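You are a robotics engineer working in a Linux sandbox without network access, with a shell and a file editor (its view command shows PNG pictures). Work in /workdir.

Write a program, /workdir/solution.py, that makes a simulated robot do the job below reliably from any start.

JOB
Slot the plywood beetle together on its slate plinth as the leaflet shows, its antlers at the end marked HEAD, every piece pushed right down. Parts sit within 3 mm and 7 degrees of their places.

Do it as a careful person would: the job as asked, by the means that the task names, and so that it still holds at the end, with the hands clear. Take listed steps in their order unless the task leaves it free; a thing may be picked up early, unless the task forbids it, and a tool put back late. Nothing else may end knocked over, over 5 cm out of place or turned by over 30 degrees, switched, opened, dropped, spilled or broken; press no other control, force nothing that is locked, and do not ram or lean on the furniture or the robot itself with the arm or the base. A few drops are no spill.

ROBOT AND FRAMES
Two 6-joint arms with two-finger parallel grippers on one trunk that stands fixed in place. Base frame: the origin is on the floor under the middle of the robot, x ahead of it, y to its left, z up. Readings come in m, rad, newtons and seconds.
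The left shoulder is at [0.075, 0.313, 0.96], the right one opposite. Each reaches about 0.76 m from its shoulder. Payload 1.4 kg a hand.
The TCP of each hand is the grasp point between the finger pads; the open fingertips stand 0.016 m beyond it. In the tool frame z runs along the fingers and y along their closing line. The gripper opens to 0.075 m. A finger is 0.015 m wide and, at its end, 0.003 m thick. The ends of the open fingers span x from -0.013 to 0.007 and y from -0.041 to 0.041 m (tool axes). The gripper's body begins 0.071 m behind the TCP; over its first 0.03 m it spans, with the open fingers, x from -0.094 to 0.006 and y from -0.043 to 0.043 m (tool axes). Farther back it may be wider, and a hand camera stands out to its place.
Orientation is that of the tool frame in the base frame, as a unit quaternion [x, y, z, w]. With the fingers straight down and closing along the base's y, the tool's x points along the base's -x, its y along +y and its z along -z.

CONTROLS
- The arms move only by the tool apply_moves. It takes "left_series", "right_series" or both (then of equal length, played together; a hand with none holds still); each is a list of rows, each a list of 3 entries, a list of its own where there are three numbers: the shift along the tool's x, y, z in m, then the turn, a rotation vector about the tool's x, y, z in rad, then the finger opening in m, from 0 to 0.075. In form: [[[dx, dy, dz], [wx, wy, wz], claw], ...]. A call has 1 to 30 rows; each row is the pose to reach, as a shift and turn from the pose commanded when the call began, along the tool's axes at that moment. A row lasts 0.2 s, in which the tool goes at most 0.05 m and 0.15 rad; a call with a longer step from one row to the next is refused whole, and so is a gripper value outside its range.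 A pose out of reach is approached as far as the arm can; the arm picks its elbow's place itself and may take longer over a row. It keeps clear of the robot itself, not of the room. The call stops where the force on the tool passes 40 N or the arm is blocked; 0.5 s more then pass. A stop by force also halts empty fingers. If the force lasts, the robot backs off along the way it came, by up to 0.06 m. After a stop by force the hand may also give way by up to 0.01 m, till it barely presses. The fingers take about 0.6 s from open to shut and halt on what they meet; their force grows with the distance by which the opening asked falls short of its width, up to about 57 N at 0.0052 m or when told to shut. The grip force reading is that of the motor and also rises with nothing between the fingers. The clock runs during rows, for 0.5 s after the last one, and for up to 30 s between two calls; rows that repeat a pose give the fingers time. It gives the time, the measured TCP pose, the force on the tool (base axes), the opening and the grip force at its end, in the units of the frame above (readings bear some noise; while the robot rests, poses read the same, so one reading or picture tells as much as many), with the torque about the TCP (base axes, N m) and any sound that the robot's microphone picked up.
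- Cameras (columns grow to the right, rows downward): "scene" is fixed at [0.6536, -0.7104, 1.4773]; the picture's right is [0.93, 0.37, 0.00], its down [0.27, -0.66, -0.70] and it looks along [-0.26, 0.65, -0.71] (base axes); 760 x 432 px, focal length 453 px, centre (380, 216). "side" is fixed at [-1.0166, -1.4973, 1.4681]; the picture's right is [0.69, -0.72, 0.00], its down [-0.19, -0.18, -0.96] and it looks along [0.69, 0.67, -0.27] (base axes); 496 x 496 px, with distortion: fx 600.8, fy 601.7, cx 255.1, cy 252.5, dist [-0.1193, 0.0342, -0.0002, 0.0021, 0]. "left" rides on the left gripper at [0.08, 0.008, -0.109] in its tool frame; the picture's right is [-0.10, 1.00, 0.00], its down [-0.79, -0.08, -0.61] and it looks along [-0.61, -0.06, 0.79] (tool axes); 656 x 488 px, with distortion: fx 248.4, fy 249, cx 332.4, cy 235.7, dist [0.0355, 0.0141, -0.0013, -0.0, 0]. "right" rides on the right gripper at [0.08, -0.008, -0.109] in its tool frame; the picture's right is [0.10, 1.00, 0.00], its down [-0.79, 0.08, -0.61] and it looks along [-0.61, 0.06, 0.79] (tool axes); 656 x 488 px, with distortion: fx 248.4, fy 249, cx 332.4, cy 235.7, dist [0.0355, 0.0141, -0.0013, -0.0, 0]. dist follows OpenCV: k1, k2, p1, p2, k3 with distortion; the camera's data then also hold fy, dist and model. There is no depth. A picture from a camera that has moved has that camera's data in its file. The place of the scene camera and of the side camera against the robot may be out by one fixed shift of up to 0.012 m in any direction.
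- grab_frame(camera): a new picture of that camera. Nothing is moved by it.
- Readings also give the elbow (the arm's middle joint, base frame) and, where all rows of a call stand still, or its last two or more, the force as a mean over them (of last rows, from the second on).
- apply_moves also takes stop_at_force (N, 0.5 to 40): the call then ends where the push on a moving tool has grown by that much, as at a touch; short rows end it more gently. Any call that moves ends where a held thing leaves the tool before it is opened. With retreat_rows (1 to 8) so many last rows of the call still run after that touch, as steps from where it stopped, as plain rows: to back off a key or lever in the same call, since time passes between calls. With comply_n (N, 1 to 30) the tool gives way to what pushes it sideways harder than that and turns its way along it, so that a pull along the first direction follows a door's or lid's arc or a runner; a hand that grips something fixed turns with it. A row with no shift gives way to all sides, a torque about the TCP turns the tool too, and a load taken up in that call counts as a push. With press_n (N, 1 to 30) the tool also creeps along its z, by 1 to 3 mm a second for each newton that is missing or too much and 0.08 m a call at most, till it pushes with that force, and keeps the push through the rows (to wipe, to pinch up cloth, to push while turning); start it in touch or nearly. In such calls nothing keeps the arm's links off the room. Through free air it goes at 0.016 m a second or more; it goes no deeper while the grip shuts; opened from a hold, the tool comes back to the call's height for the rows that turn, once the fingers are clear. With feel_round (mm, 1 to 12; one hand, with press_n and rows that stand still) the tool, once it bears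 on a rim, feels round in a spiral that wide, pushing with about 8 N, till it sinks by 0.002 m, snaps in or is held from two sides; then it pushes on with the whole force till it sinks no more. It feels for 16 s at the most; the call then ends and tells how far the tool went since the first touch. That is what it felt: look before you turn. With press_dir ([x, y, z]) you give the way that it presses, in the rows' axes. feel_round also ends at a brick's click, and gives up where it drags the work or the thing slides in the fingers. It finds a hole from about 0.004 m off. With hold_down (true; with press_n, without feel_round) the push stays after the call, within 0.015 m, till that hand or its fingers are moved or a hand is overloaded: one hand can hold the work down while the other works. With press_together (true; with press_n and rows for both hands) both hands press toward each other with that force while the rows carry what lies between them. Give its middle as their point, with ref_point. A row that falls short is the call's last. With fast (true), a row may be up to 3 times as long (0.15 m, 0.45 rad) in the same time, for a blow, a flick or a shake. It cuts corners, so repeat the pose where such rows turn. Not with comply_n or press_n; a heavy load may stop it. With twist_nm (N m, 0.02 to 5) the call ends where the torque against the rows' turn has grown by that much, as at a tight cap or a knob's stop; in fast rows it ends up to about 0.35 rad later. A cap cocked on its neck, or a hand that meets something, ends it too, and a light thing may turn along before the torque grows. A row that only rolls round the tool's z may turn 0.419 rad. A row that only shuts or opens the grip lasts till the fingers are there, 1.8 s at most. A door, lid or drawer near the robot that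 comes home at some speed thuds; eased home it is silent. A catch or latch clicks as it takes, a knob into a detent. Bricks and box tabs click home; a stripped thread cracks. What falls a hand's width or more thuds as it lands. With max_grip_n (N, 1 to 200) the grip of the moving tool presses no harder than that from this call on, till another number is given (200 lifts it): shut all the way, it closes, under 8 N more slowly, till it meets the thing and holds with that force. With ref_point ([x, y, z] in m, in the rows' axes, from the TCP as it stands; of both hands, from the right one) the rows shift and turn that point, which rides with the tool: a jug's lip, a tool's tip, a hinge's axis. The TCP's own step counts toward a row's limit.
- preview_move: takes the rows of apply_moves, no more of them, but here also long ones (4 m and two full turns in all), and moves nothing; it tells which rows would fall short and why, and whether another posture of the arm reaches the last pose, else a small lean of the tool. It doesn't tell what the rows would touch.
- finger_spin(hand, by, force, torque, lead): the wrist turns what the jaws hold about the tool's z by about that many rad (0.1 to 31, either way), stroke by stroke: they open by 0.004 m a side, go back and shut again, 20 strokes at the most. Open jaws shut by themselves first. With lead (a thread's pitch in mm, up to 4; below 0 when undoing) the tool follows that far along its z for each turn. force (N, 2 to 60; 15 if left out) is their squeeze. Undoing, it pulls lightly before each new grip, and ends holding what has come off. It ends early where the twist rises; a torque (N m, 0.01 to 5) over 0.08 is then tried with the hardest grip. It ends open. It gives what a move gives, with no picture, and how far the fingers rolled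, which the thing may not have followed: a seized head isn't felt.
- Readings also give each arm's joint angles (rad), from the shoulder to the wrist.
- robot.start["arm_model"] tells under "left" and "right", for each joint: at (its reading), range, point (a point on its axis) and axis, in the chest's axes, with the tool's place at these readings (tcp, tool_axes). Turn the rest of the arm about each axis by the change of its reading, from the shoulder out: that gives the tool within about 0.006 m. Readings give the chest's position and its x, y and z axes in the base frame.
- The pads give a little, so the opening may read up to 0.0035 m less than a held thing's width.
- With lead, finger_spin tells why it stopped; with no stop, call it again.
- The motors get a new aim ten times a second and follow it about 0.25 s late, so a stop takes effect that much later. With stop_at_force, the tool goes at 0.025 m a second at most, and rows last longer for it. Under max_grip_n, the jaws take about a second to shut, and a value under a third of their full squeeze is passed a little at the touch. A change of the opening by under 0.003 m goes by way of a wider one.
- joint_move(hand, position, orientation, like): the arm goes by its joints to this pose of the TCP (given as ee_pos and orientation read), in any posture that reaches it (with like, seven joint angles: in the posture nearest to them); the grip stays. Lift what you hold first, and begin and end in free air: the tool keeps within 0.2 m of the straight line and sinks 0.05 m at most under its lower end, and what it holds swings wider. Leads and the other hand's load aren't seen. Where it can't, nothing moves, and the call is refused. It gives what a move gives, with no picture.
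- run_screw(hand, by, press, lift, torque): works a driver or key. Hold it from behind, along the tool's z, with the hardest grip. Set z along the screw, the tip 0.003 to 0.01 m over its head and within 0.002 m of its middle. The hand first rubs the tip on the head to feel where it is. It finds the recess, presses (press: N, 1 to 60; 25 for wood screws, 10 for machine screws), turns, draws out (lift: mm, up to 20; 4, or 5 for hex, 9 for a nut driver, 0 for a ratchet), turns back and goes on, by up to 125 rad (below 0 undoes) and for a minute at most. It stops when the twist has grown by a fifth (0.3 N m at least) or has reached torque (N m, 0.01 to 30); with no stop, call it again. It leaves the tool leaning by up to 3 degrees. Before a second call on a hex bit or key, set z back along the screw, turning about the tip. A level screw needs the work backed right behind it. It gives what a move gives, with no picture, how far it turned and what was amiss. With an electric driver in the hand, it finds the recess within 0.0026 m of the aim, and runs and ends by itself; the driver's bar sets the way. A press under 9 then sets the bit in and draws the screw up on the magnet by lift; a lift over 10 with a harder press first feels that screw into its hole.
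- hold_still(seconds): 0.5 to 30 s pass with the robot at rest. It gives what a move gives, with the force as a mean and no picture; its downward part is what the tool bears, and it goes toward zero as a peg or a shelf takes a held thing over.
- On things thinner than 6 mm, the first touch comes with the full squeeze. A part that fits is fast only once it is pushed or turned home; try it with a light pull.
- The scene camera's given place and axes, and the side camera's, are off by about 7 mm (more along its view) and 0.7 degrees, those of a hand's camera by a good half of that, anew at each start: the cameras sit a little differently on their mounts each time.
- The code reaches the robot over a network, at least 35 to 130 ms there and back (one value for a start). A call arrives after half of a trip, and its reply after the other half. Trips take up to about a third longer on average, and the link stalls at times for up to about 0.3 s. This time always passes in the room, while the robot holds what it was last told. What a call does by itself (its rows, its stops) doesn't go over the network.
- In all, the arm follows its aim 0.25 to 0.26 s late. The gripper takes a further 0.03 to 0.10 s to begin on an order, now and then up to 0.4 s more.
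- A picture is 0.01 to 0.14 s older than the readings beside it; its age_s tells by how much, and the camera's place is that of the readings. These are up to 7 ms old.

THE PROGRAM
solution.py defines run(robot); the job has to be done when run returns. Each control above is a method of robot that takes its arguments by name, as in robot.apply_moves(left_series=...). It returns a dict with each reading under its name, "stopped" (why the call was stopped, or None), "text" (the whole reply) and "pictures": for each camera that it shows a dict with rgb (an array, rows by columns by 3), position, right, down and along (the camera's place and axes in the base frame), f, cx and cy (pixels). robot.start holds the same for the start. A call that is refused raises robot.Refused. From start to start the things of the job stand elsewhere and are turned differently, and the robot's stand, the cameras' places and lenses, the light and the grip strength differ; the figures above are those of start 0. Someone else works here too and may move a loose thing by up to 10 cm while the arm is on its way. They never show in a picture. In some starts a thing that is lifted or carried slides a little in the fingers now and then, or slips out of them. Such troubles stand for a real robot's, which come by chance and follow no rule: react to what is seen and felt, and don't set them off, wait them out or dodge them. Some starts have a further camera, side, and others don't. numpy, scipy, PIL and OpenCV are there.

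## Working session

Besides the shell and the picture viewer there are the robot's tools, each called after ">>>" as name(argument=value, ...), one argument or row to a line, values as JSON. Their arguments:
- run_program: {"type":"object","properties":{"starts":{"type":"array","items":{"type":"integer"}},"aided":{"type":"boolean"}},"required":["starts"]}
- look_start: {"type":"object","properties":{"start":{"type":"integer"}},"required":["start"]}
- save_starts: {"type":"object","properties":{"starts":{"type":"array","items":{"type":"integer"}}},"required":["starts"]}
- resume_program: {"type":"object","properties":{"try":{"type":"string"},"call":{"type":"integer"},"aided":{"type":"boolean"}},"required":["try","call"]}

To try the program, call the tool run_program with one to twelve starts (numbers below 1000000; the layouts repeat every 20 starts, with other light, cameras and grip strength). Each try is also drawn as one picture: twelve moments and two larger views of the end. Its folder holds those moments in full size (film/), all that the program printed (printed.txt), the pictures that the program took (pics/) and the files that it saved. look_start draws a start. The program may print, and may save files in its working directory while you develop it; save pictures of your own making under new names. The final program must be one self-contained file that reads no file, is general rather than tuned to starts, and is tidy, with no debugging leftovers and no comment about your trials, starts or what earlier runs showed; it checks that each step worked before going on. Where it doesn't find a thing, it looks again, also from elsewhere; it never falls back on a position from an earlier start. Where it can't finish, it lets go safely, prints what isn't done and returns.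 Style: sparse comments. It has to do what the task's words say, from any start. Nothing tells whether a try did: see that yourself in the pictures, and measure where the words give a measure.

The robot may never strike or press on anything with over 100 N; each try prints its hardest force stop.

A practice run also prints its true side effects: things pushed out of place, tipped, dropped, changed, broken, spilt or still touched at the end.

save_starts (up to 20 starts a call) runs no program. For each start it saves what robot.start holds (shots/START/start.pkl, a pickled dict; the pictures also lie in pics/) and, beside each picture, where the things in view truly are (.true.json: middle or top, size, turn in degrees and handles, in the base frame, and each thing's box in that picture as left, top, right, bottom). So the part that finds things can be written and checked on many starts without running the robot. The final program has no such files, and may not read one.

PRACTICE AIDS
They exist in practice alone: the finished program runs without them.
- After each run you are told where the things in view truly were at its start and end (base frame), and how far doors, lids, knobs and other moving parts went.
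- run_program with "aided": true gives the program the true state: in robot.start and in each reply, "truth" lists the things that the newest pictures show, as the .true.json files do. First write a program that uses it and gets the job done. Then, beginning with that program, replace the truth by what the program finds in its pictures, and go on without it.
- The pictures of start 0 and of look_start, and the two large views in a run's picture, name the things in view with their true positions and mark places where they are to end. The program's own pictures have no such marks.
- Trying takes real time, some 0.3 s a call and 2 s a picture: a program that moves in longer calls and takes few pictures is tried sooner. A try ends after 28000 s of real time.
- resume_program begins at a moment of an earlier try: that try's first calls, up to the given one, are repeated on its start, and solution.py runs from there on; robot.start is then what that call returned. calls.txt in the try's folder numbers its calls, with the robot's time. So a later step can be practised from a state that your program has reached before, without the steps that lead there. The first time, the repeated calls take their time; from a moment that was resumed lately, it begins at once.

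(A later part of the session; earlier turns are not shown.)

```bash
cd /workdir; cat src/a_base.py src/b_solid.py src/c_view.py src/e_kit.py
```

```text
from collections import defaultdict, namedtuple
from copy import copy
from functools import cache
from itertools import islice

import cv2
import numpy as np
from scipy.linalg import block_diag
from scipy.spatial.transform import Rotation

DEG = np.pi / 180
MM = 1e-3
X, Y, Z = np.eye(3)


def turn(vector):
    return cv2.Rodrigues(np.asarray(vector, float))[0]


def rotvec(R):
    return Rotation.from_matrix(R).as_rotvec()


def frame(R=None, p=(0, 0, 0)):
    T = np.eye(4)
    if R is not None:
        T[:3, :3] = R
    T[:3, 3] = p
    return T


def inv(T):
    return frame(T[:3, :3].T, -T[:3, :3].T @ T[:3, 3])


def carry(T, points):
    return np.asarray(points) @ T[:3, :3].T + T[:3, 3]


def twist(v):
    return frame(turn(v[3:]), v[:3])


def untwist(T):
    return np.r_[T[:3, 3], rotvec(T[:3, :3])]


def shifted(T, d):
    return frame(T[:3, :3], T[:3, 3] + d)


def lifted(T, height):
    return frame(p=Z * height) @ T


def upright(T):
    return frame(turn(Z * np.arctan2(T[1, 0], T[0, 0])), T[:3, 3])


def adjoint(T):
    A = np.zeros((6, 6))
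    A[:3, :3] = A[3:, 3:] = T[:3, :3]
    x, y, z = T[:3, 3]
    A[:3, 3:] = np.array([[0, -z, y], [z, 0, -x], [-y, x, 0]]) @ T[:3, :3]
    return A


def spread(mm, degrees):
    return np.r_[np.broadcast_to(mm, 3) * MM, np.broadcast_to(degrees, 3) * DEG]
class Solid:
    """Flat faces with a colour each, and the edges between them."""

    def __init__(self):
        self.faces, self.normal, self.colour, self.edges = [], [], [], []

    def face(self, corners, normal, colour):
        self.faces.append(np.asarray(corners, float))
        self.normal.append(normal)
        self.colour.append(colour)
        return len(self.faces) - 1

    def prism(self, outline, axis, lo, hi, colour, rim=None):
        outline = np.asarray(outline, float)
        nxt = np.roll(outline, -1, 0)
        sense = np.sign((outline[:, 0] * nxt[:, 1] - outline[:, 1] * nxt[:, 0]).sum())
        a, b = (np.insert(outline, axis, h, 1) * MM for h in (lo, hi))
        first = self.face(a, -np.eye(3)[axis], colour)
        self.face(b, np.eye(3)[axis], colour)
        n = len(outline)
        for i in range(n):
            j = (i + 1) % n
            d = sense * (outline[j] - outline[i])
            normal = np.insert([d[1], -d[0]], axis, 0) / np.hypot(*d)
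            side = self.face([a[i], a[j], b[j], b[i]], normal, rim or colour)
            self.edges += [(a[i], a[j], side, first), (b[i], b[j], side, first + 1),
                           (a[j], b[j], side, first + 2 + j)]
        return self

    def box(self, xs, ys, zs, colour, side=None):
        return self.prism(rectangle(xs, ys), 2, *zs, colour, side)

    def loft(self, rings, colour):
        rings = np.asarray(rings, float) * MM
        middle, n, first = rings.mean((0, 1)), rings.shape[1], len(self.faces)
        quads = [[a[i], a[(i + 1) % n], b[(i + 1) % n], b[i]] for a, b in zip(rings, rings[1:]) for i in range(n)]
        for quad in quads + [rings[0], rings[-1]]:
            normal = np.cross(quad[2] - quad[0], quad[3] - quad[1])
            self.face(quad, normal * np.sign(normal @ (np.mean(quad, 0) - middle)) / np.linalg.norm(normal), colour)
        for k, quad in enumerate(quads):
            self.edges.append((quad[1], quad[2], first + k, first + k - k % n + (k + 1) % n))
            if k < n:
                self.edges.append((quad[0], quad[1], first + k, first + len(quads)))
        return self

    def patch(self, outline, axis, at, sign, colour):
        corners = np.insert(np.asarray(outline, float), axis, at + 0.02 * sign, 1) * MM
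        k = self.face(corners, sign * np.eye(3)[axis], colour)
        self.edges += [(a, b, k, k) for a, b in zip(corners, np.roll(corners, -1, 0))]
        return self

    def done(self):
        self.normal = np.array(self.normal, float)
        self.colour = np.array(self.colour, float)
        self.anchor = np.array([f[0] for f in self.faces])
        self.corners = np.vstack(self.faces)
        self.first = np.cumsum([0] + [len(f) for f in self.faces])
        self.a, self.b, self.f0, self.f1 = (np.array(c) for c in zip(*self.edges))
        return self


def rectangle(xs, ys):
    return [(xs[0], ys[0]), (xs[1], ys[0]), (xs[1], ys[1]), (xs[0], ys[1])]
NEAR = 0.015
GAMMA = 2.2


class View:
    """A picture with its camera; all geometry is done in an ideal pinhole image."""

    def __init__(self, picture):
        self.picture = picture
        self.light = cv2.GaussianBlur((picture["rgb"].astype(np.float32) / 255) ** GAMMA, (0, 0), 0.5)
        self.h, self.w = self.light.shape[:2]
        self.dist = np.array(picture.get("dist", np.zeros(5)), float)
        self.f = picture["f"] * (1 + 2.5 * max(self.dist[0], 0))
        self.c = np.array([picture["cx"], picture["cy"]])
        axes = np.array([picture[k] for k in ("right", "down", "along")]).T
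        self.told = frame(Rotation.from_matrix(axes).as_matrix(), picture["position"])
        self.pose = self.told

    def project(self, points):
        return self.f * points[..., :2] / points[..., 2:] + self.c

    def pixel(self, uv):
        x, y = np.moveaxis((uv - self.c) / self.f, -1, 0)
        k1, k2, p1, p2, k3 = self.dist
        r = x * x + y * y
        s = 1 + r * (k1 + r * (k2 + r * k3))
        u = self.picture["f"] * (x * s + 2 * p1 * x * y + p2 * (r + 2 * x * x))
        v = self.picture.get("fy", self.picture["f"]) * (y * s + p1 * (r + 2 * y * y) + 2 * p2 * x * y)
        return np.stack([u, v], -1) + self.c

    def inside(self, uv, margin=2):
        px = self.pixel(uv)
        near = (np.abs(uv - self.c) < (self.w * 0.7, self.h * 0.7)).all(-1)
        return near & (px > margin).all(-1) & (px < (self.w - 1 - margin, self.h - 1 - margin)).all(-1)

    def sample(self, uv):
        px = self.pixel(uv).astype(np.float32)
        return cv2.remap(self.light, px, None, cv2.INTER_CUBIC, borderMode=cv2.BORDER_REPLICATE).clip(0)

    def render(self, bodies):
        """Face number and inverse depth of every pixel, and the colour of every face."""
        ids = np.zeros((self.h, self.w), np.int32)
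        near = np.zeros((self.h, self.w), np.float32)
        xs = ((np.arange(self.w) - self.c[0]) / self.f).astype(np.float32)
        ys = ((np.arange(self.h) - self.c[1]) / self.f).astype(np.float32)
        colours, starts = [np.full((1, 3), np.nan)], [1]
        to_camera = inv(self.pose)
        for body in bodies:
            s, T = body.solid, to_camera @ body.pose
            normal = s.normal @ T[:3, :3].T
            offset = (normal * carry(T, s.anchor)).sum(1)
            corners = carry(T, s.corners)
            for k in np.flatnonzero(offset < -1e-6):
                poly = clip_near(corners[s.first[k]:s.first[k + 1]])
                if poly is None:
                    continue
                uv = self.project(poly)
                u0, v0 = np.maximum(uv.min(0), 0).astype(int)
                u1, v1 = np.minimum(uv.max(0) + 2, (self.w, self.h)).astype(int)
                if u1 <= u0 or v1 <= v0:
                    continue
                mask = np.zeros((v1 - v0, u1 - u0), np.uint8)
                cv2.fillPoly(mask, [np.round((uv - (u0, v0)) * 16).astype(np.int32)], 1, shift=4)
                n = (normal[k] / offset[k]).astype(np.float32)
                w = n[0] * xs[u0:u1] + (n[1] * ys[v0:v1, None] + n[2])
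                w = np.clip(w, 1 / poly[:, 2].max(), 1 / poly[:, 2].min())
                hit = (mask > 0) & (w > near[v0:v1, u0:u1])
                near[v0:v1, u0:u1][hit] = w[hit]
                ids[v0:v1, u0:u1][hit] = starts[-1] + k
            colours.append(s.colour * (0.78 + 0.22 * s.normal @ body.pose[2, :3])[:, None])
            starts.append(starts[-1] + len(s.faces))
        return ids, near, np.vstack(colours), starts

    def edge_points(self, bodies, wanted, step=4.0):
        """Points on the visible edges of the wanted bodies, with the colour step expected there."""
        ids, near, colours, starts = self.render(bodies)
        tone = np.log(colours + 12)
        rows = []
        for index, body in enumerate(bodies):
            if body not in wanted:
                continue
            s, T = body.solid, inv(self.pose) @ body.pose
            front = ((s.normal @ T[:3, :3].T) * carry(T, s.anchor)).sum(1) < 0
            a, b = carry(T, s.a), carry(T, s.b)
            size = np.linalg.norm(b - a, axis=1) * self.f / np.maximum((a[:, 2] + b[:, 2]) / 2, 0.06)
            count = np.where((front[s.f0] | front[s.f1]) & (size > 2.5), np.clip(size // step, 1, 120), 0).astype(int)
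            e = np.repeat(np.arange(len(count)), count)
            t = (np.arange(len(e)) - np.repeat(np.cumsum(count) - count, count) + 0.75) / (count[e] + 0.5)
            P = a[e] + t[:, None] * (b - a)[e]
            keep = P[:, 2] > 2 * NEAR
            e, t, P = e[keep], t[keep], P[keep]
            uv = self.project(P)
            d = (b - a)[e]
            along = d[:, :2] - P[:, :2] * d[:, 2:] / P[:, 2:]
            length = np.linalg.norm(along, axis=1) + 1e-12
            normal = along[:, ::-1] * (1, -1) / length[:, None]
            keep = self.inside(uv, 4) & (uv > 3).all(1) & (uv < (self.w - 4, self.h - 4)).all(1)
            keep &= length * self.f / P[:, 2] > 2.5
            e, t, P, uv, normal = e[keep], t[keep], P[keep], uv[keep], normal[keep]
            side, own, clear = [], False, True
            for sign in (-1.6, 1.6):
                u, v = np.round(uv + sign * normal).astype(int).T
                k = ids[v, u]
                mine = (k == starts[index] + s.f0[e]) | (k == starts[index] + s.f1[e])
                same = (k >= starts[index]) & (k < starts[index + 1])
                slack = np.where(same, 0.008, 0.003)
                own, clear = own | mine, clear & (mine | (near[v, u] * (P[:, 2] - slack) < 1))
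                side.append(k)
            jump = tone[side[1]] - tone[side[0]]
            keep = own & clear & (side[0] != side[1]) & ~(np.linalg.norm(jump, axis=1) < 0.16)
            local = s.a[e] + t[:, None] * (s.b - s.a)[e]
            rows.append([c[keep] for c in (np.full(len(e), index), local, uv, normal, jump)])
        return [np.concatenate(c) for c in zip(*rows)]

    def candidates(self, uv, normal, jump, reach, scale=1.0):
        """Up to five picture edges along each normal: their offsets and how well they match."""
        n = int(reach / scale) + 5
        s = np.arange(-n, n + 1) * scale
        line = uv[:, None] + s[:, None] * normal[:, None]
        across = normal[:, None, ::-1] * (1.2, -1.2)
        profile = sum(self.sample(line + k * across) for k in (-1, 0, 1)) / 3
        tone = np.log(255 * profile ** (1 / GAMMA) + 12)
        slope = tone[:, 2:] - tone[:, :-2]
        slope -= 0.4 * slope.mean(2, keepdims=True)
        known = np.isfinite(jump[:, 0])
        want = np.nan_to_num(jump - 0.4 * jump.mean(1, keepdims=True))
        strength = np.linalg.norm(want, axis=1)
        size = np.linalg.norm(slope, axis=2) + 1e-6
        agree = np.einsum("nsc,nc->ns", slope, want) / size / (strength[:, None] + 1e-6)
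        agree = np.where(known[:, None], agree.clip(0) ** 2, 0.4)
        score = size * agree * self.inside(line[:, 1:-1])
        peak = np.zeros_like(score)
        peak[:, 3:-3] = score[:, 3:-3] * (score[:, 3:-3] >= score[:, 2:-4]) * (score[:, 3:-3] > score[:, 4:-2])
        k = np.argsort(-peak, 1)[:, :5]
        row = np.arange(len(k))[:, None]
        value = peak[row, k]
        k = k.clip(3, score.shape[1] - 4)
        rise = profile[:, 2:] - profile[:, :-2]
        g = np.stack([(rise[row, k + j] * rise[row, k]).sum(-1) for j in range(-3, 4)], -1)
        top = 1 + g[..., 1:6].argmax(-1)[..., None]
        lo, mid, hi = (np.take_along_axis(g, top + j, -1)[..., 0] for j in (-1, 0, 1))
        fine = (0.5 * (hi - lo) / np.maximum(2 * mid - lo - hi, 1e-6)).clip(-1, 1)
        offset = (k + top[..., 0] - 3 + fine + 1 - n) * scale
        level = 0.10 + 0.15 * np.where(known, strength, 0.4)[:, None]
        return offset, value ** 2 / (value ** 2 + level ** 2)


def clip_near(poly):
    ahead = poly[:, 2] > NEAR
    if ahead.all() or not ahead.any():
        return poly if ahead.all() else None
    out = []
    for a, b in zip(poly, np.roll(poly, -1, 0)):
        if a[2] > NEAR:
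            out.append(a)
        if (a[2] > NEAR) != (b[2] > NEAR):
            out.append(a + (b - a) * (NEAR - a[2]) / (b[2] - a[2]))
    return np.array(out)
# The kit, in mm. A piece's frame: x along it, y through the sheet, z up from its lower edge.
SLOT, CHAMFER, HALF = 3.3, 1.6, 3
BENCH_HEIGHT = 0.74
FIELD = 40
PLINTH_TOP, HOLE_DEPTH, BOARD_TOP = 12, 10.3, 6
LEG_STATIONS = (-70, -14, 70)
BENCH, BURNT, BIRCH, GRIPPER = (165, 170, 160), (95, 62, 40), (225, 195, 140), (55, 50, 48)
SLATE, HOLE, BOARD = (128, 125, 130), (15, 15, 18), (190, 150, 95)


def slot(x, mouth, floor):
    lip = mouth + np.sign(floor - mouth) * CHAMFER
    half = [(SLOT, floor), (SLOT, lip), (SLOT + CHAMFER, mouth)]
    return [(x - u, z) for u, z in half[::-1]] + [(x + u, z) for u, z in half]


def mirrored(half):
    return half + [(-x, z) for x, z in half[::-1] if x]


def dome(a, b, notch=()):
    arc = [(a * np.cos(t), 8 + b * np.sin(t)) for t in np.arange(8) * np.pi / 16]
    if notch:
        arc = [p for p in arc if p[0] > notch[0][0] + 1] + notch + [p for p in arc if p[0] < notch[-1][0] - 1]
    return mirrored(slot(0, 0, 12)[3:] + [(a - 3, 0)] + arc + [(0, 8 + b)])


def spine_outline():
    mouths = (44, 46, 52, 55, 62, 64, 62, 55, 46)
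    below = [p for x in LEG_STATIONS for p in slot(x, 0, 10)]
    above = [p for i, mouth in enumerate(mouths) for p in slot(28 * i - 112, mouth, 34)]
    return [(-108, 0)] + below + [(104, 0), (126, 22), (124, 40)] + above[::-1] + [(-126, 36), (-124, 14)]


class Kind:
    def __init__(self, outline, colour, spots=(), symmetric=True):
        self.outline, self.symmetric = np.array(outline, float), symmetric
        self.height = self.outline[:, 1].max()
        solid = Solid().prism(outline, 1, -HALF, HALF, colour, BURNT)
        ring = np.exp(0.2j * np.pi * np.arange(10))
        for x, z, radius, tint in spots:
            for sign in (-1, 1):
                solid.patch(np.c_[x + radius * ring.real, z + radius * ring.imag], 1, sign * HALF, sign, tint)
        self.solid = solid.done()
        self.length = np.ptp(self.outline[:, 0])
        mask = np.zeros((2 * (70 + 2 * FIELD), 2 * (260 + 2 * FIELD)), np.uint8)
        cv2.fillPoly(mask, [np.round(32 * (self.outline + (130 + FIELD, FIELD))).astype(np.int32)], 1, shift=4)
        self.field = (cv2.distanceTransform(1 - mask, cv2.DIST_L2, 5) - cv2.distanceTransform(mask, cv2.DIST_L2, 5)) / 2
        rim = np.vstack([np.linspace(a, b, int(np.linalg.norm(b - a) / 4) + 1, endpoint=False)
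                         for a, b in zip(self.outline, np.roll(self.outline, -1, 0))])
        self.rim = np.vstack([np.insert(rim, 1, y, 1) for y in (-HALF, HALF)]) * MM

    def outside(self, x, z):
        """Signed distance from the outline, in mm."""
        i = np.clip(2 * (z + FIELD) + 0.5, 0, self.field.shape[0] - 1).astype(int)
        j = np.clip(2 * (x + 130 + FIELD) + 0.5, 0, self.field.shape[1] - 1).astype(int)
        return self.field[i, j]

    def distance(self, points):
        x, y, z = points.T / MM
        a, b = self.outside(x, z), np.abs(y) - HALF
        return (np.hypot(a.clip(0), b.clip(0)) + np.maximum(a, b).clip(None, 0)) * MM


KINDS = {
    "leg arch": Kind(mirrored([(24, 30), (46, 40), (55, 12), (55, 1.6), (56.6, 0), (65.4, 0), (67, 1.6), (67, 12),
                               (54, 57), (22, 50)] + slot(0, 50, 40)[:2:-1]), (62, 44, 32)),
    "spine": Kind(spine_outline(), BIRCH, symmetric=False),
    "large rib": Kind(dome(52, 48, slot(27, 45.8, 32)[:2:-1] + slot(27, 51.3, 32)[2::-1]), (200, 60, 35)),
    "middle rib": Kind(dome(40, 39), (225, 135, 35)),
    "neck shield": Kind(dome(36, 37), (58, 48, 40)),
    "tail rib": Kind(dome(26, 30), (60, 105, 185)),
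    "antlers": Kind(mirrored(slot(0, 0, 12)[3:] + [(16, 0), (20, 16), (33, 28), (37, 46), (29, 62), (17, 69), (26, 52),
                                                   (18, 49), (25, 42), (21, 34), (12, 36)]), BIRCH),
    "head piece": Kind(dome(24, 30), (85, 140, 60), [(x, 24, 5.5, (225, 220, 205)) for x in (-11, 11)]),
    "wing case": Kind(mirrored(slot(0, 0, 12)[3:] + slot(28, 0, 12) + [(48, 0), (47, 22), (36, 38), (16, 46)]),
                      (200, 55, 30), [(x, z, 4.7, (45, 25, 20)) for x, z in mirrored([(29, 23), (9.6, 34), (0, 21)])]),
    "name plate": Kind(mirrored([(33.4, 0), (35, 1.6), (35, 34), (31, 38)]), BIRCH),
}

# Each rack: the size of its board, and per groove the piece, its middle and the length of the rails.
RACKS = [
    ((270, 262), [("leg arch", x, 54, 145) for x in (-110, -40, 30)] + [("spine", 105, -1, 200)]
     + [("name plate", -110, -81, 75)] + [("wing case", x, -81, 90) for x in (-40, 30)]),
    ((270, 235), [("middle rib", x, -52.5, 80) for x in (-110, -55)] + [("large rib", x, -52.5, 80) for x in (0, 55, 110)]
     + [(name, x, 67.5, 56) for name, x in (("head piece", -85), ("tail rib", -20), ("neck shield", 45), ("antlers", 110))]),
]


def seat(x, y, z, across):
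    return frame(turn(Z * np.pi / 2 * across), np.array([x, y, PLINTH_TOP - HOLE_DEPTH + z]) * MM)


# The leaflet's steps: every piece with its seat on the plinth, whose HEAD end is at -x.
STEPS = [
    [("leg arch", seat(x, 0, 0, True)) for x in sorted(LEG_STATIONS, key=abs)],
    [("spine", seat(0, 0, 30, False))],
    [("large rib", seat(x, 0, 52, True)) for x in (0, 28, 56)],
    [("middle rib", seat(x, 0, 52, True)) for x in (-28, 84)],
    [("neck shield", seat(-56, 0, 52, True)), ("tail rib", seat(112, 0, 52, True))],
    [("antlers", seat(-112, 0, 52, True)), ("head piece", seat(-84, 0, 52, True))],
    [("wing case", seat(28, y, 72, False)) for y in (-27, 27)],
    [("name plate", seat(28, -71, 0, False))],
]
SEATS = sum(STEPS, [])
PLINTH_SIZE = (260, 170)
HOLES = [(x, y, 7, 13.2) for x in LEG_STATIONS for y in (-61, 61)] + [(28, -71, 71, 7)]


def centred(x, y, length, width):
    return (x - length / 2, x + length / 2), (y - width / 2, y + width / 2)


def plinth_solid():
    solid = Solid().box(*centred(0, 0, *PLINTH_SIZE), (0, PLINTH_TOP), SLATE, (95, 92, 97))
    for hole in HOLES:
        solid.patch(rectangle(*centred(*hole)), 2, PLINTH_TOP, 1, HOLE)
    return solid.done()


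def rack_solid(size, grooves):
    solid = Solid().box(*centred(0, 0, *size), (0, BOARD_TOP), BOARD, (150, 115, 70))
    for _, x, y, length in grooves:
        for side in (-6.7, 6.7):
            solid.box(*centred(x + side, y, 6, length), (BOARD_TOP, BOARD_TOP + 10.3), (205, 170, 115), (165, 130, 80))
    return solid.done()


# Sections of a finger along the tool's z: its thickness and its extent in x.
FINGER = np.array([(16, 3.1, 5.9, -4.4), (4, 4, 7.4, -15.7), (-16, 5.4, 10, -28.7), (-58, 16.6, 15.4, -54.9),
                   (-70, 16, 17, -69)])


def finger_solid(side, pad=0.0):
    rings = [[(a + pad, 0, z), (a + pad, side * (t + pad), z), (b - pad, side * (t + pad), z), (b - pad, 0, z)]
             for z, t, a, b in FINGER + np.outer(np.arange(len(FINGER)) == 0, (pad, 0, 0, 0))]
    return Solid().loft(rings, GRIPPER).done()
```

```bash
cd /workdir; cat src/f_belief.py src/g_hand.py
```

```text
EDGE_BIAS = spread(0.12, 0.08)


class Node:
    """A frame that rides on another one; the belief holds how far it is off its nominal place."""

    def __init__(self, belief, parent, local, sd, solid=None, name=""):
        self.belief, self.solid, self.name = belief, solid, name
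        self.at = belief.grow(np.ones(6))
        belief.nodes.append(self)
        self.put(parent, local, sd)

    def put(self, parent, local, sd, pose=None):
        self.parent, self.local = parent, local
        off = 0 if pose is None else untwist(inv(parent.pose @ local) @ pose)
        self.belief.reset(self.at, sd, off)

    def loosen(self, sd):
        self.belief.P[self.at, self.at] += np.diag(sd ** 2)

    @property
    def off(self):
        return self.belief.x[self.at]

    @property
    def sd(self):
        return np.sqrt(np.diag(self.belief.P)[self.at])

    def support(self):
        return self.parent.pose @ self.local, self.parent.motion.copy()

    def refresh(self):
        nominal, self.motion = self.support()
        self.pose = nominal @ twist(self.off)
        self.motion[:, self.at] += adjoint(frame(nominal[:3, :3], self.pose[:3, 3]))


class Room:
    parent, pose = None, np.eye(4)

    def __init__(self, size):
        self.motion = np.zeros((6, size))


class Belief:
    """One Gaussian over the errors of the arms and of all poses, updated by matching edges."""

    SIZE = 200

    def __init__(self):
        self.x, self.P = np.zeros(self.SIZE), np.zeros((self.SIZE, self.SIZE))
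        self.room, self.nodes, self.used = Room(self.SIZE), [], 0
        self.rng = np.random.default_rng(0)

    def grow(self, sd, mean=0):
        at = slice(self.used, self.used + len(sd))
        self.used = at.stop
        self.x[at], self.P[at, at] = mean, np.diag(np.square(sd))
        return at

    def reset(self, at, sd, mean=0):
        self.P[at], self.P[:, at] = 0, 0
        self.x[at], self.P[at, at] = mean, np.diag(sd ** 2)
        self.refresh()

    def fade(self, at, keep, sd):
        self.x[at] *= keep
        self.P[at] *= keep
        self.P[:, at] *= keep
        self.P[at, at] += np.diag((1 - keep ** 2) * sd ** 2)

    def refresh(self, x=None):
        if x is not None:
            self.x = x.copy()
        done, todo = {self.room}, self.nodes
        while todo:
            for node in todo:
                if node.parent in done:
                    node.refresh()
                    done.add(node)
            todo = [node for node in todo if node not in done]

    def supposing(self, camera, body, step, origin=None):
        """The likeliest state in which the camera sees the body as if it had moved by this step."""
        A = adjoint(inv(body.pose)) @ (body.motion - camera.motion)
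        S = A @ self.P @ A.T + np.diag(spread((1, 1, 30), (8, 8, 0.5)) ** 2)
        return (self.x if origin is None else origin) + self.P @ A.T @ np.linalg.solve(S, step)

    def draw(self, scale=1.0):
        values, vectors = np.linalg.eigh(self.P)
        return self.x + scale * vectors @ (np.sqrt(values.clip(0)) * self.rng.normal(size=self.SIZE))

    def match(self, view, camera, bodies, wanted, start=None, blur=10.0):
        """Fit the state to one picture, without taking the result over."""
        prior, result = self.x, Match(self.x, self.P)
        x = prior if start is None else start
        for _ in range(5):
            self.refresh(x)
            view.pose = camera.pose
            index, local, uv, normal, jump = view.edge_points(bodies, wanted)
            if len(index) < 12:
                break
            seen, first, group = np.unique(index, return_index=True, return_inverse=True)
            seen = [bodies[i] for i in seen]
            world = np.vstack([carry(b.pose, p) for b, p in zip(seen, np.split(local, first[1:]))])
            P = carry(inv(view.pose), world)
            g = view.f / P[:, 2:] * np.c_[normal, -(normal * P[:, :2]).sum(1) / P[:, 2]] @ view.pose[:3, :3].T
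            rows = np.c_[g, np.cross(world, g)]
            outer = rows[:, :, None] * rows[:, None, :]
            A = np.vstack([b.motion - camera.motion for b in seen])
            PA = self.P @ A.T
            S = A @ PA + block_diag(*[adjoint(b.pose) * EDGE_BIAS ** 2 @ adjoint(b.pose).T for b in seen])
            own = np.array([S[k:k + 6, k:k + 6] for k in range(0, len(S), 6)])
            width = np.clip(1.3 * np.sqrt((outer * own[group]).sum((1, 2)) + 0.5), 0.7, blur)
            blur = width.max()
            offset, quality = view.candidates(uv, normal, jump, 2 * blur + 2, 2.0 if blur > 5 else 1.0)
            y0, y = A @ (prior - x), np.zeros(len(S))
            for shrink in (1, 1, 0.8, 0.8, 0.65, 0.5, 0.5, 0.4, 0.4, 0.4):
                s = np.maximum(width * shrink, 0.65)
                miss = offset - (rows * y.reshape(-1, 6)[group]).sum(1)[:, None]
                w = quality * np.exp(-0.5 * (miss / s[:, None]) ** 2)
                w /= w.sum(1, keepdims=True) + 0.3
                trust = 1 / (0.25 + 1.0 * s * s)
                H = block_diag(*np.add.reduceat(outer * (trust * w.sum(1))[:, None, None], first))
                b = np.add.reduceat(rows * (trust * (w * offset).sum(1))[:, None], first).ravel()
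                gain = np.eye(len(S)) + H @ S
                pull = np.linalg.solve(gain, b - H @ y0)
                y = y0 + S @ pull
            x = prior + PA @ pull
            if blur < 1.8:
                hits = np.add.reduceat(w.sum(1), first)
                result = Match(x, self.P - PA @ np.linalg.solve(gain, H) @ PA.T, pull @ S @ pull,
                               dict(zip(seen, zip(hits, np.bincount(group)))))
                break
            blur = max(0.45 * blur, 1.5)
        self.refresh(prior)
        return result

    def accept(self, match):
        self.P = (match.P + match.P.T) / 2
        self.refresh(match.x)


class Match:
    def __init__(self, x, P, strain=0.0, edges=None):
        self.x, self.P, self.edges = x, P, edges or {}
        self.score = sum(hits - 0.28 * count for hits, count in self.edges.values()) - strain / 2

    def count(self, *bodies):
        return sum(self.edges.get(body, (0, 0))[1] for body in bodies)

    def share(self, *bodies):
        return sum(self.edges.get(body, (0, 0))[0] for body in bodies) / max(self.count(*bodies), 1)
DOWN = np.diag([-1.0, 1.0, -1.0])
WIDE = 0.075
DRIFT = spread(0.5, 0.15)
FRICTION = np.array([4.5, 12.5, 8.5, 7.2, 7.5, 7.0]) * 1e-3
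STIFFNESS = np.array([80, 80, 80, 10, 10, 10])
DRIFT_LIMIT, DRIFT_KEPT = spread((5, 5, 7), 0.8), spread(1.2, 0.3)
RUN_IN = np.array([10, 15, 15, 15, 15, 15]) * 1e-3
STEP, TWIST = 0.04, 0.12
SIDE_ROOM, STAND_FRONT, STAND_TOP = 0.535, 0.155, 0.865
PALM = Solid().box((-96, 22), (-70, 70), (-170, -62), GRIPPER).done()
# Balls round the gripper and its camera, in the tool frame: middle and radius.
BALLS = np.array([(-5, 0, 0, 25), (-20, 0, -40, 45), (-40, -25, -95, 62), (-40, 25, -95, 62), (-40, 0, -160, 55),
                  (30, 0, -120, 40), (80, 0, -118, 35)]) * MM


def between(a, b, step, least=1):
    d = untwist(inv(a) @ b)
    n = max(int(max(np.linalg.norm(d[:3]), 0.2 * np.linalg.norm(d[3:])) / step + 0.9), least)
    return [a @ twist(d * k / n) for k in range(1, n + 1)]


class Stuck(Exception):
    """A step cannot go on."""


class Slipped(Exception):
    """A piece has left the fingers that held it."""


class Fixed:
    """A solid that is carried along by a frame."""

    def __init__(self, parent, solid):
        self.parent, self.solid, self.local = parent, solid, np.eye(4)

    @property
    def pose(self):
        return self.parent.pose @ self.local

    @property
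    def motion(self):
        return self.parent.motion


class Tool(Node):
    """The true tool frame: the reading, corrected for base tilt, joint offsets, sag and backlash."""

    def __init__(self, belief, chain, q):
        self.chain, self.q, self.lean = chain, q, np.zeros(6)
        self.errors = belief.grow(np.r_[15, 15, 15, 35, 25, 50, 1, 1.5, 6, 6, [0.7] * 6] * 1e-3,
                                  np.r_[[0] * 6, 1, 0, 10, 4, -3, [-0.8] * 5] * 1e-3)
        base = Node(belief, belief.room, frame(p=chain.root), spread(4, 1))
        super().__init__(belief, base, inv(base.local), DRIFT)

    def terms(self, q, lean):
        return np.hstack([np.eye(6), np.diag(self.chain.load(q))[:, 1:5], np.diag(lean)])

    def support(self):
        T, motion = super().support()
        B = self.terms(self.q, self.lean)
        frames = [T @ F for F in self.chain.frames(self.q + B @ self.belief.x[self.errors])]
        axes = np.array([F[:3, k] for F, k in zip(frames, self.chain.AXES)])
        motion[:, self.errors] += np.hstack([np.cross([F[:3, 3] for F in frames], axes), axes]).T @ B
        return frames[-1] @ self.chain.tool, motion

    def joints_for(self, poses, lean=np.zeros(6)):
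        """The readings at which the tool truly has these poses."""
        q = self.chain.solve(inv(self.parent.pose @ self.local) @ poses @ inv(twist(self.off)))
        shift = self.terms(np.reshape(q, (-1, 6))[-1], lean) @ self.belief.x[self.errors]
        return q - shift

    def pose_for(self, q):
        shift = self.terms(np.reshape(q, (-1, 6))[-1], np.zeros(6)) @ self.belief.x[self.errors]
        return self.parent.pose @ self.local @ self.chain.pose(q + shift) @ twist(self.off)


class Hand:
    def __init__(self, robot, belief, side):
        self.robot, self.belief, self.side = robot, belief, side
        self.outward = 1 if side == "left" else -1
        self.chain = Chain(robot.start, side)
        read = self.read_pose(robot.start)
        self.tool = Tool(belief, self.chain, self.chain.solve(read))
        self.camera = Node(belief, self.tool, inv(read) @ View(robot.start["pictures"][side]).told,
                           spread((2.5, 2.5, 5), 0.5))
        self.fingers = [Fixed(self.tool, finger_solid(s)) for s in (-1, 1)]
        self.masks = [Fixed(self.tool, finger_solid(s, 1.5)) for s in (-1, 1)]
        self.palm = Fixed(self.tool, PALM)
        self.command = self.aim = self.tool.q
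        self.drift, self.synced, self.yielding, self.bearings = np.zeros(6), False, False, False
        self.opening, self.piece, self.other = min(robot.start[side + "_width"], WIDE), None, None
        self.take(robot.start)

    @property
    def q(self):
        return self.tool.q

    @property
    def pose(self):
        return self.tool.pose

    def read_pose(self, reply):
        return frame(Rotation.from_quat(reply[self.side + "_orientation"]).as_matrix(), reply[self.side + "_ee_pos"])

    def take(self, reply):
        before = self.chain.pose(self.q)
        read = self.read_pose(reply)
        moved = np.linalg.norm(untwist(inv(before) @ read) * np.repeat([1, 0.2], 3))
        self.tool.q = self.chain.solve(read)
        self.tool.lean = np.tanh((self.command - self.q) / (0.5 * FRICTION))
        self.belief.fade(self.tool.at, np.exp(-moved / 0.15 - min(moved / 0.02, 0.1)), DRIFT)
        self.belief.refresh()
        self.width, self.force = reply[self.side + "_width"], np.array(reply[self.side + "_ft_force"])
        self.angles = list(reply[self.side + "_joint angles"])
        gap = max(self.width, self.piece.pinch.width if self.piece and self.opening < self.width else 0)
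        for pair in (self.fingers, self.masks):
            for finger, s in zip(pair, (-1, 1)):
                finger.local = frame(p=s * gap / 2 * Y)

    def call(self, control, **arguments):
        """Use a control of the robot. An arm at rest creeps, so both take the new readings."""
        reply = getattr(self.robot, control)(**arguments)
        for hand in (self, self.other):
            hand.take(reply)
        return reply

    def sync(self):
        """Rows count from the commanded pose, which no reading tells; a move to a named pose makes it known."""
        q, pose = self.q, self.chain.pose(self.q)
        try:
            reply = self.call("joint_move", hand=self.side, position=pose[:3, 3].tolist(), like=self.angles,
                              orientation=Rotation.from_matrix(pose[:3, :3]).as_quat().tolist())
        except self.robot.Refused:
            return
        self.command, self.synced = q, not reply["stopped"]

    def send(self, commands, opening=None, **options):
        """Play joint-space commands as rows; False if a call ended early."""
        if opening is not None:
            self.opening = float(np.clip(opening, 0, WIDE))
        commands = list(commands)
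        while commands:
            origin, rows = self.chain.pose(self.command), []
            while commands and len(rows) < 30:
                pose, last = self.chain.pose(commands[0]), self.chain.pose(self.command)
                step = untwist(inv(last) @ pose)
                excess = max(np.linalg.norm(step[:3]) / 0.047, np.linalg.norm(step[3:]) / 0.14)
                self.command = commands.pop(0) if excess < 1 else (self.command + commands[0]) / 2 \
                    if excess < 1.8 else self.command + (commands[0] - self.command) * 0.8 / excess
                row = untwist(inv(origin) @ self.chain.pose(self.command))
                rows.append([row[:3].tolist(), row[3:].tolist(), self.opening])
            reply = self.call("apply_moves", **{self.side + "_series": rows}, **options)
            cut = reply["stopped"] or "as far as the arm can" in reply["text"]
            for hand in (self, self.other) if cut else ():
                hand.command, hand.aim, hand.synced = hand.q, hand.q, False
            if self.piece and not self.opening and self.width < 0.002:
                raise Slipped(f"the {self.piece.name} has slipped out")
            if "the other arm" in reply["text"] and not (self.other.piece or self.yielding):
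                self.other.give_way()
                self.sync()
            if cut:
                return False
        return True

    def give_way(self):
        """Draw back a little from the other arm."""
        steps = np.array([(0, 6, 2), (-4, 4, 3), (0, 3, 5), (3, 5, 3), (-5, 0, 3), (0, 0, 6)]) * (0.01, 0.01 * self.outward, 0.01)
        q = self.nearby([shifted(self.pose, step) for step in steps]).clip(*(self.chain.limits + (0.05, -0.05)).T)
        self.yielding = True
        self.swing(q[(self.gap(q, self.other) - ~self.in_bounds(q)).argmax()])
        self.yielding = False

    def follow(self, path, rest=0, onward=False, **options):
        """Run through joint readings, leading each joint by its friction."""
        last, commands = self.aim if onward else self.q, []
        lead = self.command - last
        for q in path:
            moving = np.abs(q - last) > 0.15 * FRICTION
            lead = np.where(moving, FRICTION * np.sign(q - last), lead.clip(-FRICTION, FRICTION))
            last = np.where(moving, q, last)
            commands.append(q + lead)
        self.aim = path[-1]
        return self.send(commands + commands[-1:] * rest, **options)

    def line(self, pose, step=STEP, **options):
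        lean = np.tanh((self.tool.joints_for(pose) - self.q) / FRICTION)
        return self.follow(self.tool.joints_for(np.array(between(self.pose, pose, step)), lean), **options)

    def aiming(self, poses, lean):
        """Joint readings for these poses, less the error with which the arm has lately arrived."""
        shift, spin_ = -self.drift.reshape(2, 3) @ turn(Z * self.q[0]).T
        return self.tool.joints_for(np.array([frame(turn(spin_) @ T[:3, :3], T[:3, 3] + shift) for T in poses]), lean)

    def approach(self, start, goal, end=None):
        """Go from start to goal, and on to end, with every joint running steadily one way so that its lag repeats."""
        if not self.synced:
            self.line(start, 0.01)
            self.sync()
        a, b = self.aiming([start, goal], 0 * self.q)
        sense = np.where(b - a < -0.001, -1, 1)
        left, way = np.linspace(1, 0, 9) ** 1.6, untwist(inv(goal) @ start)
        on = [] if end is None else between(goal, end, 0.0022)
        path = self.aiming([goal @ twist(way * part) for part in left] + on, sense)
        path[:len(left)] -= np.outer(left, sense * (RUN_IN - np.abs(b - a)).clip(0))
        back = self.tool.joints_for(np.array(between(self.pose, start, 0.01)))[:-1]
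        return self.follow([*back, path[0], *path], rest=1)

    def go_on(self, pose):
        """Continue an approach from where it was aimed."""
        end = self.aiming([pose], self.tool.lean)[0]
        rows = len(between(self.chain.pose(self.aim), self.chain.pose(end), 0.0025))
        return self.follow(np.linspace(self.aim, end, rows + 1)[1:], rest=1, onward=True)

    def learn(self, shift, yaw=0.0):
        """Expect the next approach to end off by this much more."""
        miss = np.array([shift, Z * yaw]) @ turn(Z * self.q[0])
        self.drift = (self.drift + miss.ravel()).clip(-DRIFT_LIMIT, DRIFT_LIMIT)

    def wind(self, force, point):
        """How far the soft joints must be wound up to bear on a point with a force."""
        return self.chain.jacobian(self.q).T @ np.r_[force, np.cross(point - self.pose[:3, 3], force)] / STIFFNESS

    def nearby(self, poses):
        q = self.tool.joints_for(np.array([self.pose, *poses]))
        return self.q + q[1:] - q[0]

    def push(self, force, point, sink=0.0):
        wind = self.wind(force, point)
        command = self.nearby([lifted(self.pose, -sink)])[0] + wind + FRICTION * np.tanh(wind / FRICTION)
        return self.send([*np.linspace(self.command, command, 5)[1:], command])

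    def wiggle(self, force, point, middle, swing):
        """Bear on a point and twist to and fro about the upright through it."""
        angles = middle + swing * np.sin(np.arange(11) * np.pi / 5)
        poses = frame(p=point) @ spin(2, angles) @ frame(p=-point) @ lifted(self.pose, -0.002)
        return self.follow(self.nearby(poses) + self.wind(force, point), onward=True)

    def ease(self):
        self.aim = self.q
        return self.send(np.linspace(self.command, self.q, 3)[[1, 2, 2]])

    def balls(self, q):
        """Middles and radii of balls that cover the arm."""
        frames = self.chain.frames(q)
        joints = [T[..., None, :3, 3] for T in frames[1:5]]
        steps = np.linspace(0, 1, 5)[1:, None]
        tool = frames[-1] @ self.chain.tool
        gripper = BALLS[:, :3] @ np.swapaxes(tool[..., :3, :3], -1, -2) + tool[..., None, :3, 3]
        links = [a + steps * (b - a) for a, b in zip(joints[:2], joints[1:])] + [joints[3]]
        return np.concatenate(links + [gripper], -2), np.r_[[0.055] * 9, BALLS[:, 3]]

    def gap(self, q, other, other_q=None):
        """How far the arm at these joint angles stays from the other one."""
        (a, ra), (b, rb) = self.balls(q), other.balls(other.q if other_q is None else other_q)
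        return (np.linalg.norm(a[..., :, None, :] - b[..., None, :, :], axis=-1) - ra[:, None] - rb).min((-1, -2))

    def in_bounds(self, q):
        """Whether the arm keeps to the width of the work place and ahead of the robot's stand."""
        balls, radii = self.balls(q)
        return ((np.abs(balls[..., 1]) + radii).max(-1) < SIDE_ROOM) & ((balls[..., 8:, 0] - radii[8:]).min(-1) > STAND_FRONT - 0.02)

    def arc(self, a, b, pace=1.0):
        poses = self.chain.pose(np.linspace(a, b, 9))
        steps = np.array([untwist(inv(u) @ v) for u, v in zip(poses, poses[1:])])
        n = 8 * max(np.linalg.norm(steps[:, :3], axis=1).max() / STEP, np.linalg.norm(steps[:, 3:], axis=1).max() / TWIST)
        return np.linspace(a, b, int(n / pace) + 2)[1:]

    def swing(self, *stops, rest=1, **options):
        """Go by the joints from stop to stop, slowly at both ends of a longer way; True if the arm gets there."""
        if not self.synced:
            self.sync()
        paces = [1] if len(stops) == 1 else [0.5, *[1] * (len(stops) - 2), 0.4]
        legs = [[*self.arc(a, b, pace), b] for a, b, pace in zip([self.q, *stops], stops, paces)]
        done = self.follow(sum(legs, [])[:-1], rest, **options)
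        miss = untwist(inv(self.chain.pose(stops[-1])) @ self.chain.pose(self.q))
        return done and np.linalg.norm(miss * np.repeat([1, 0.15], 3)) < 0.02

    def grip(self, opening, rows=3, **options):
        return self.send([self.command] * rows, opening, **options)
```

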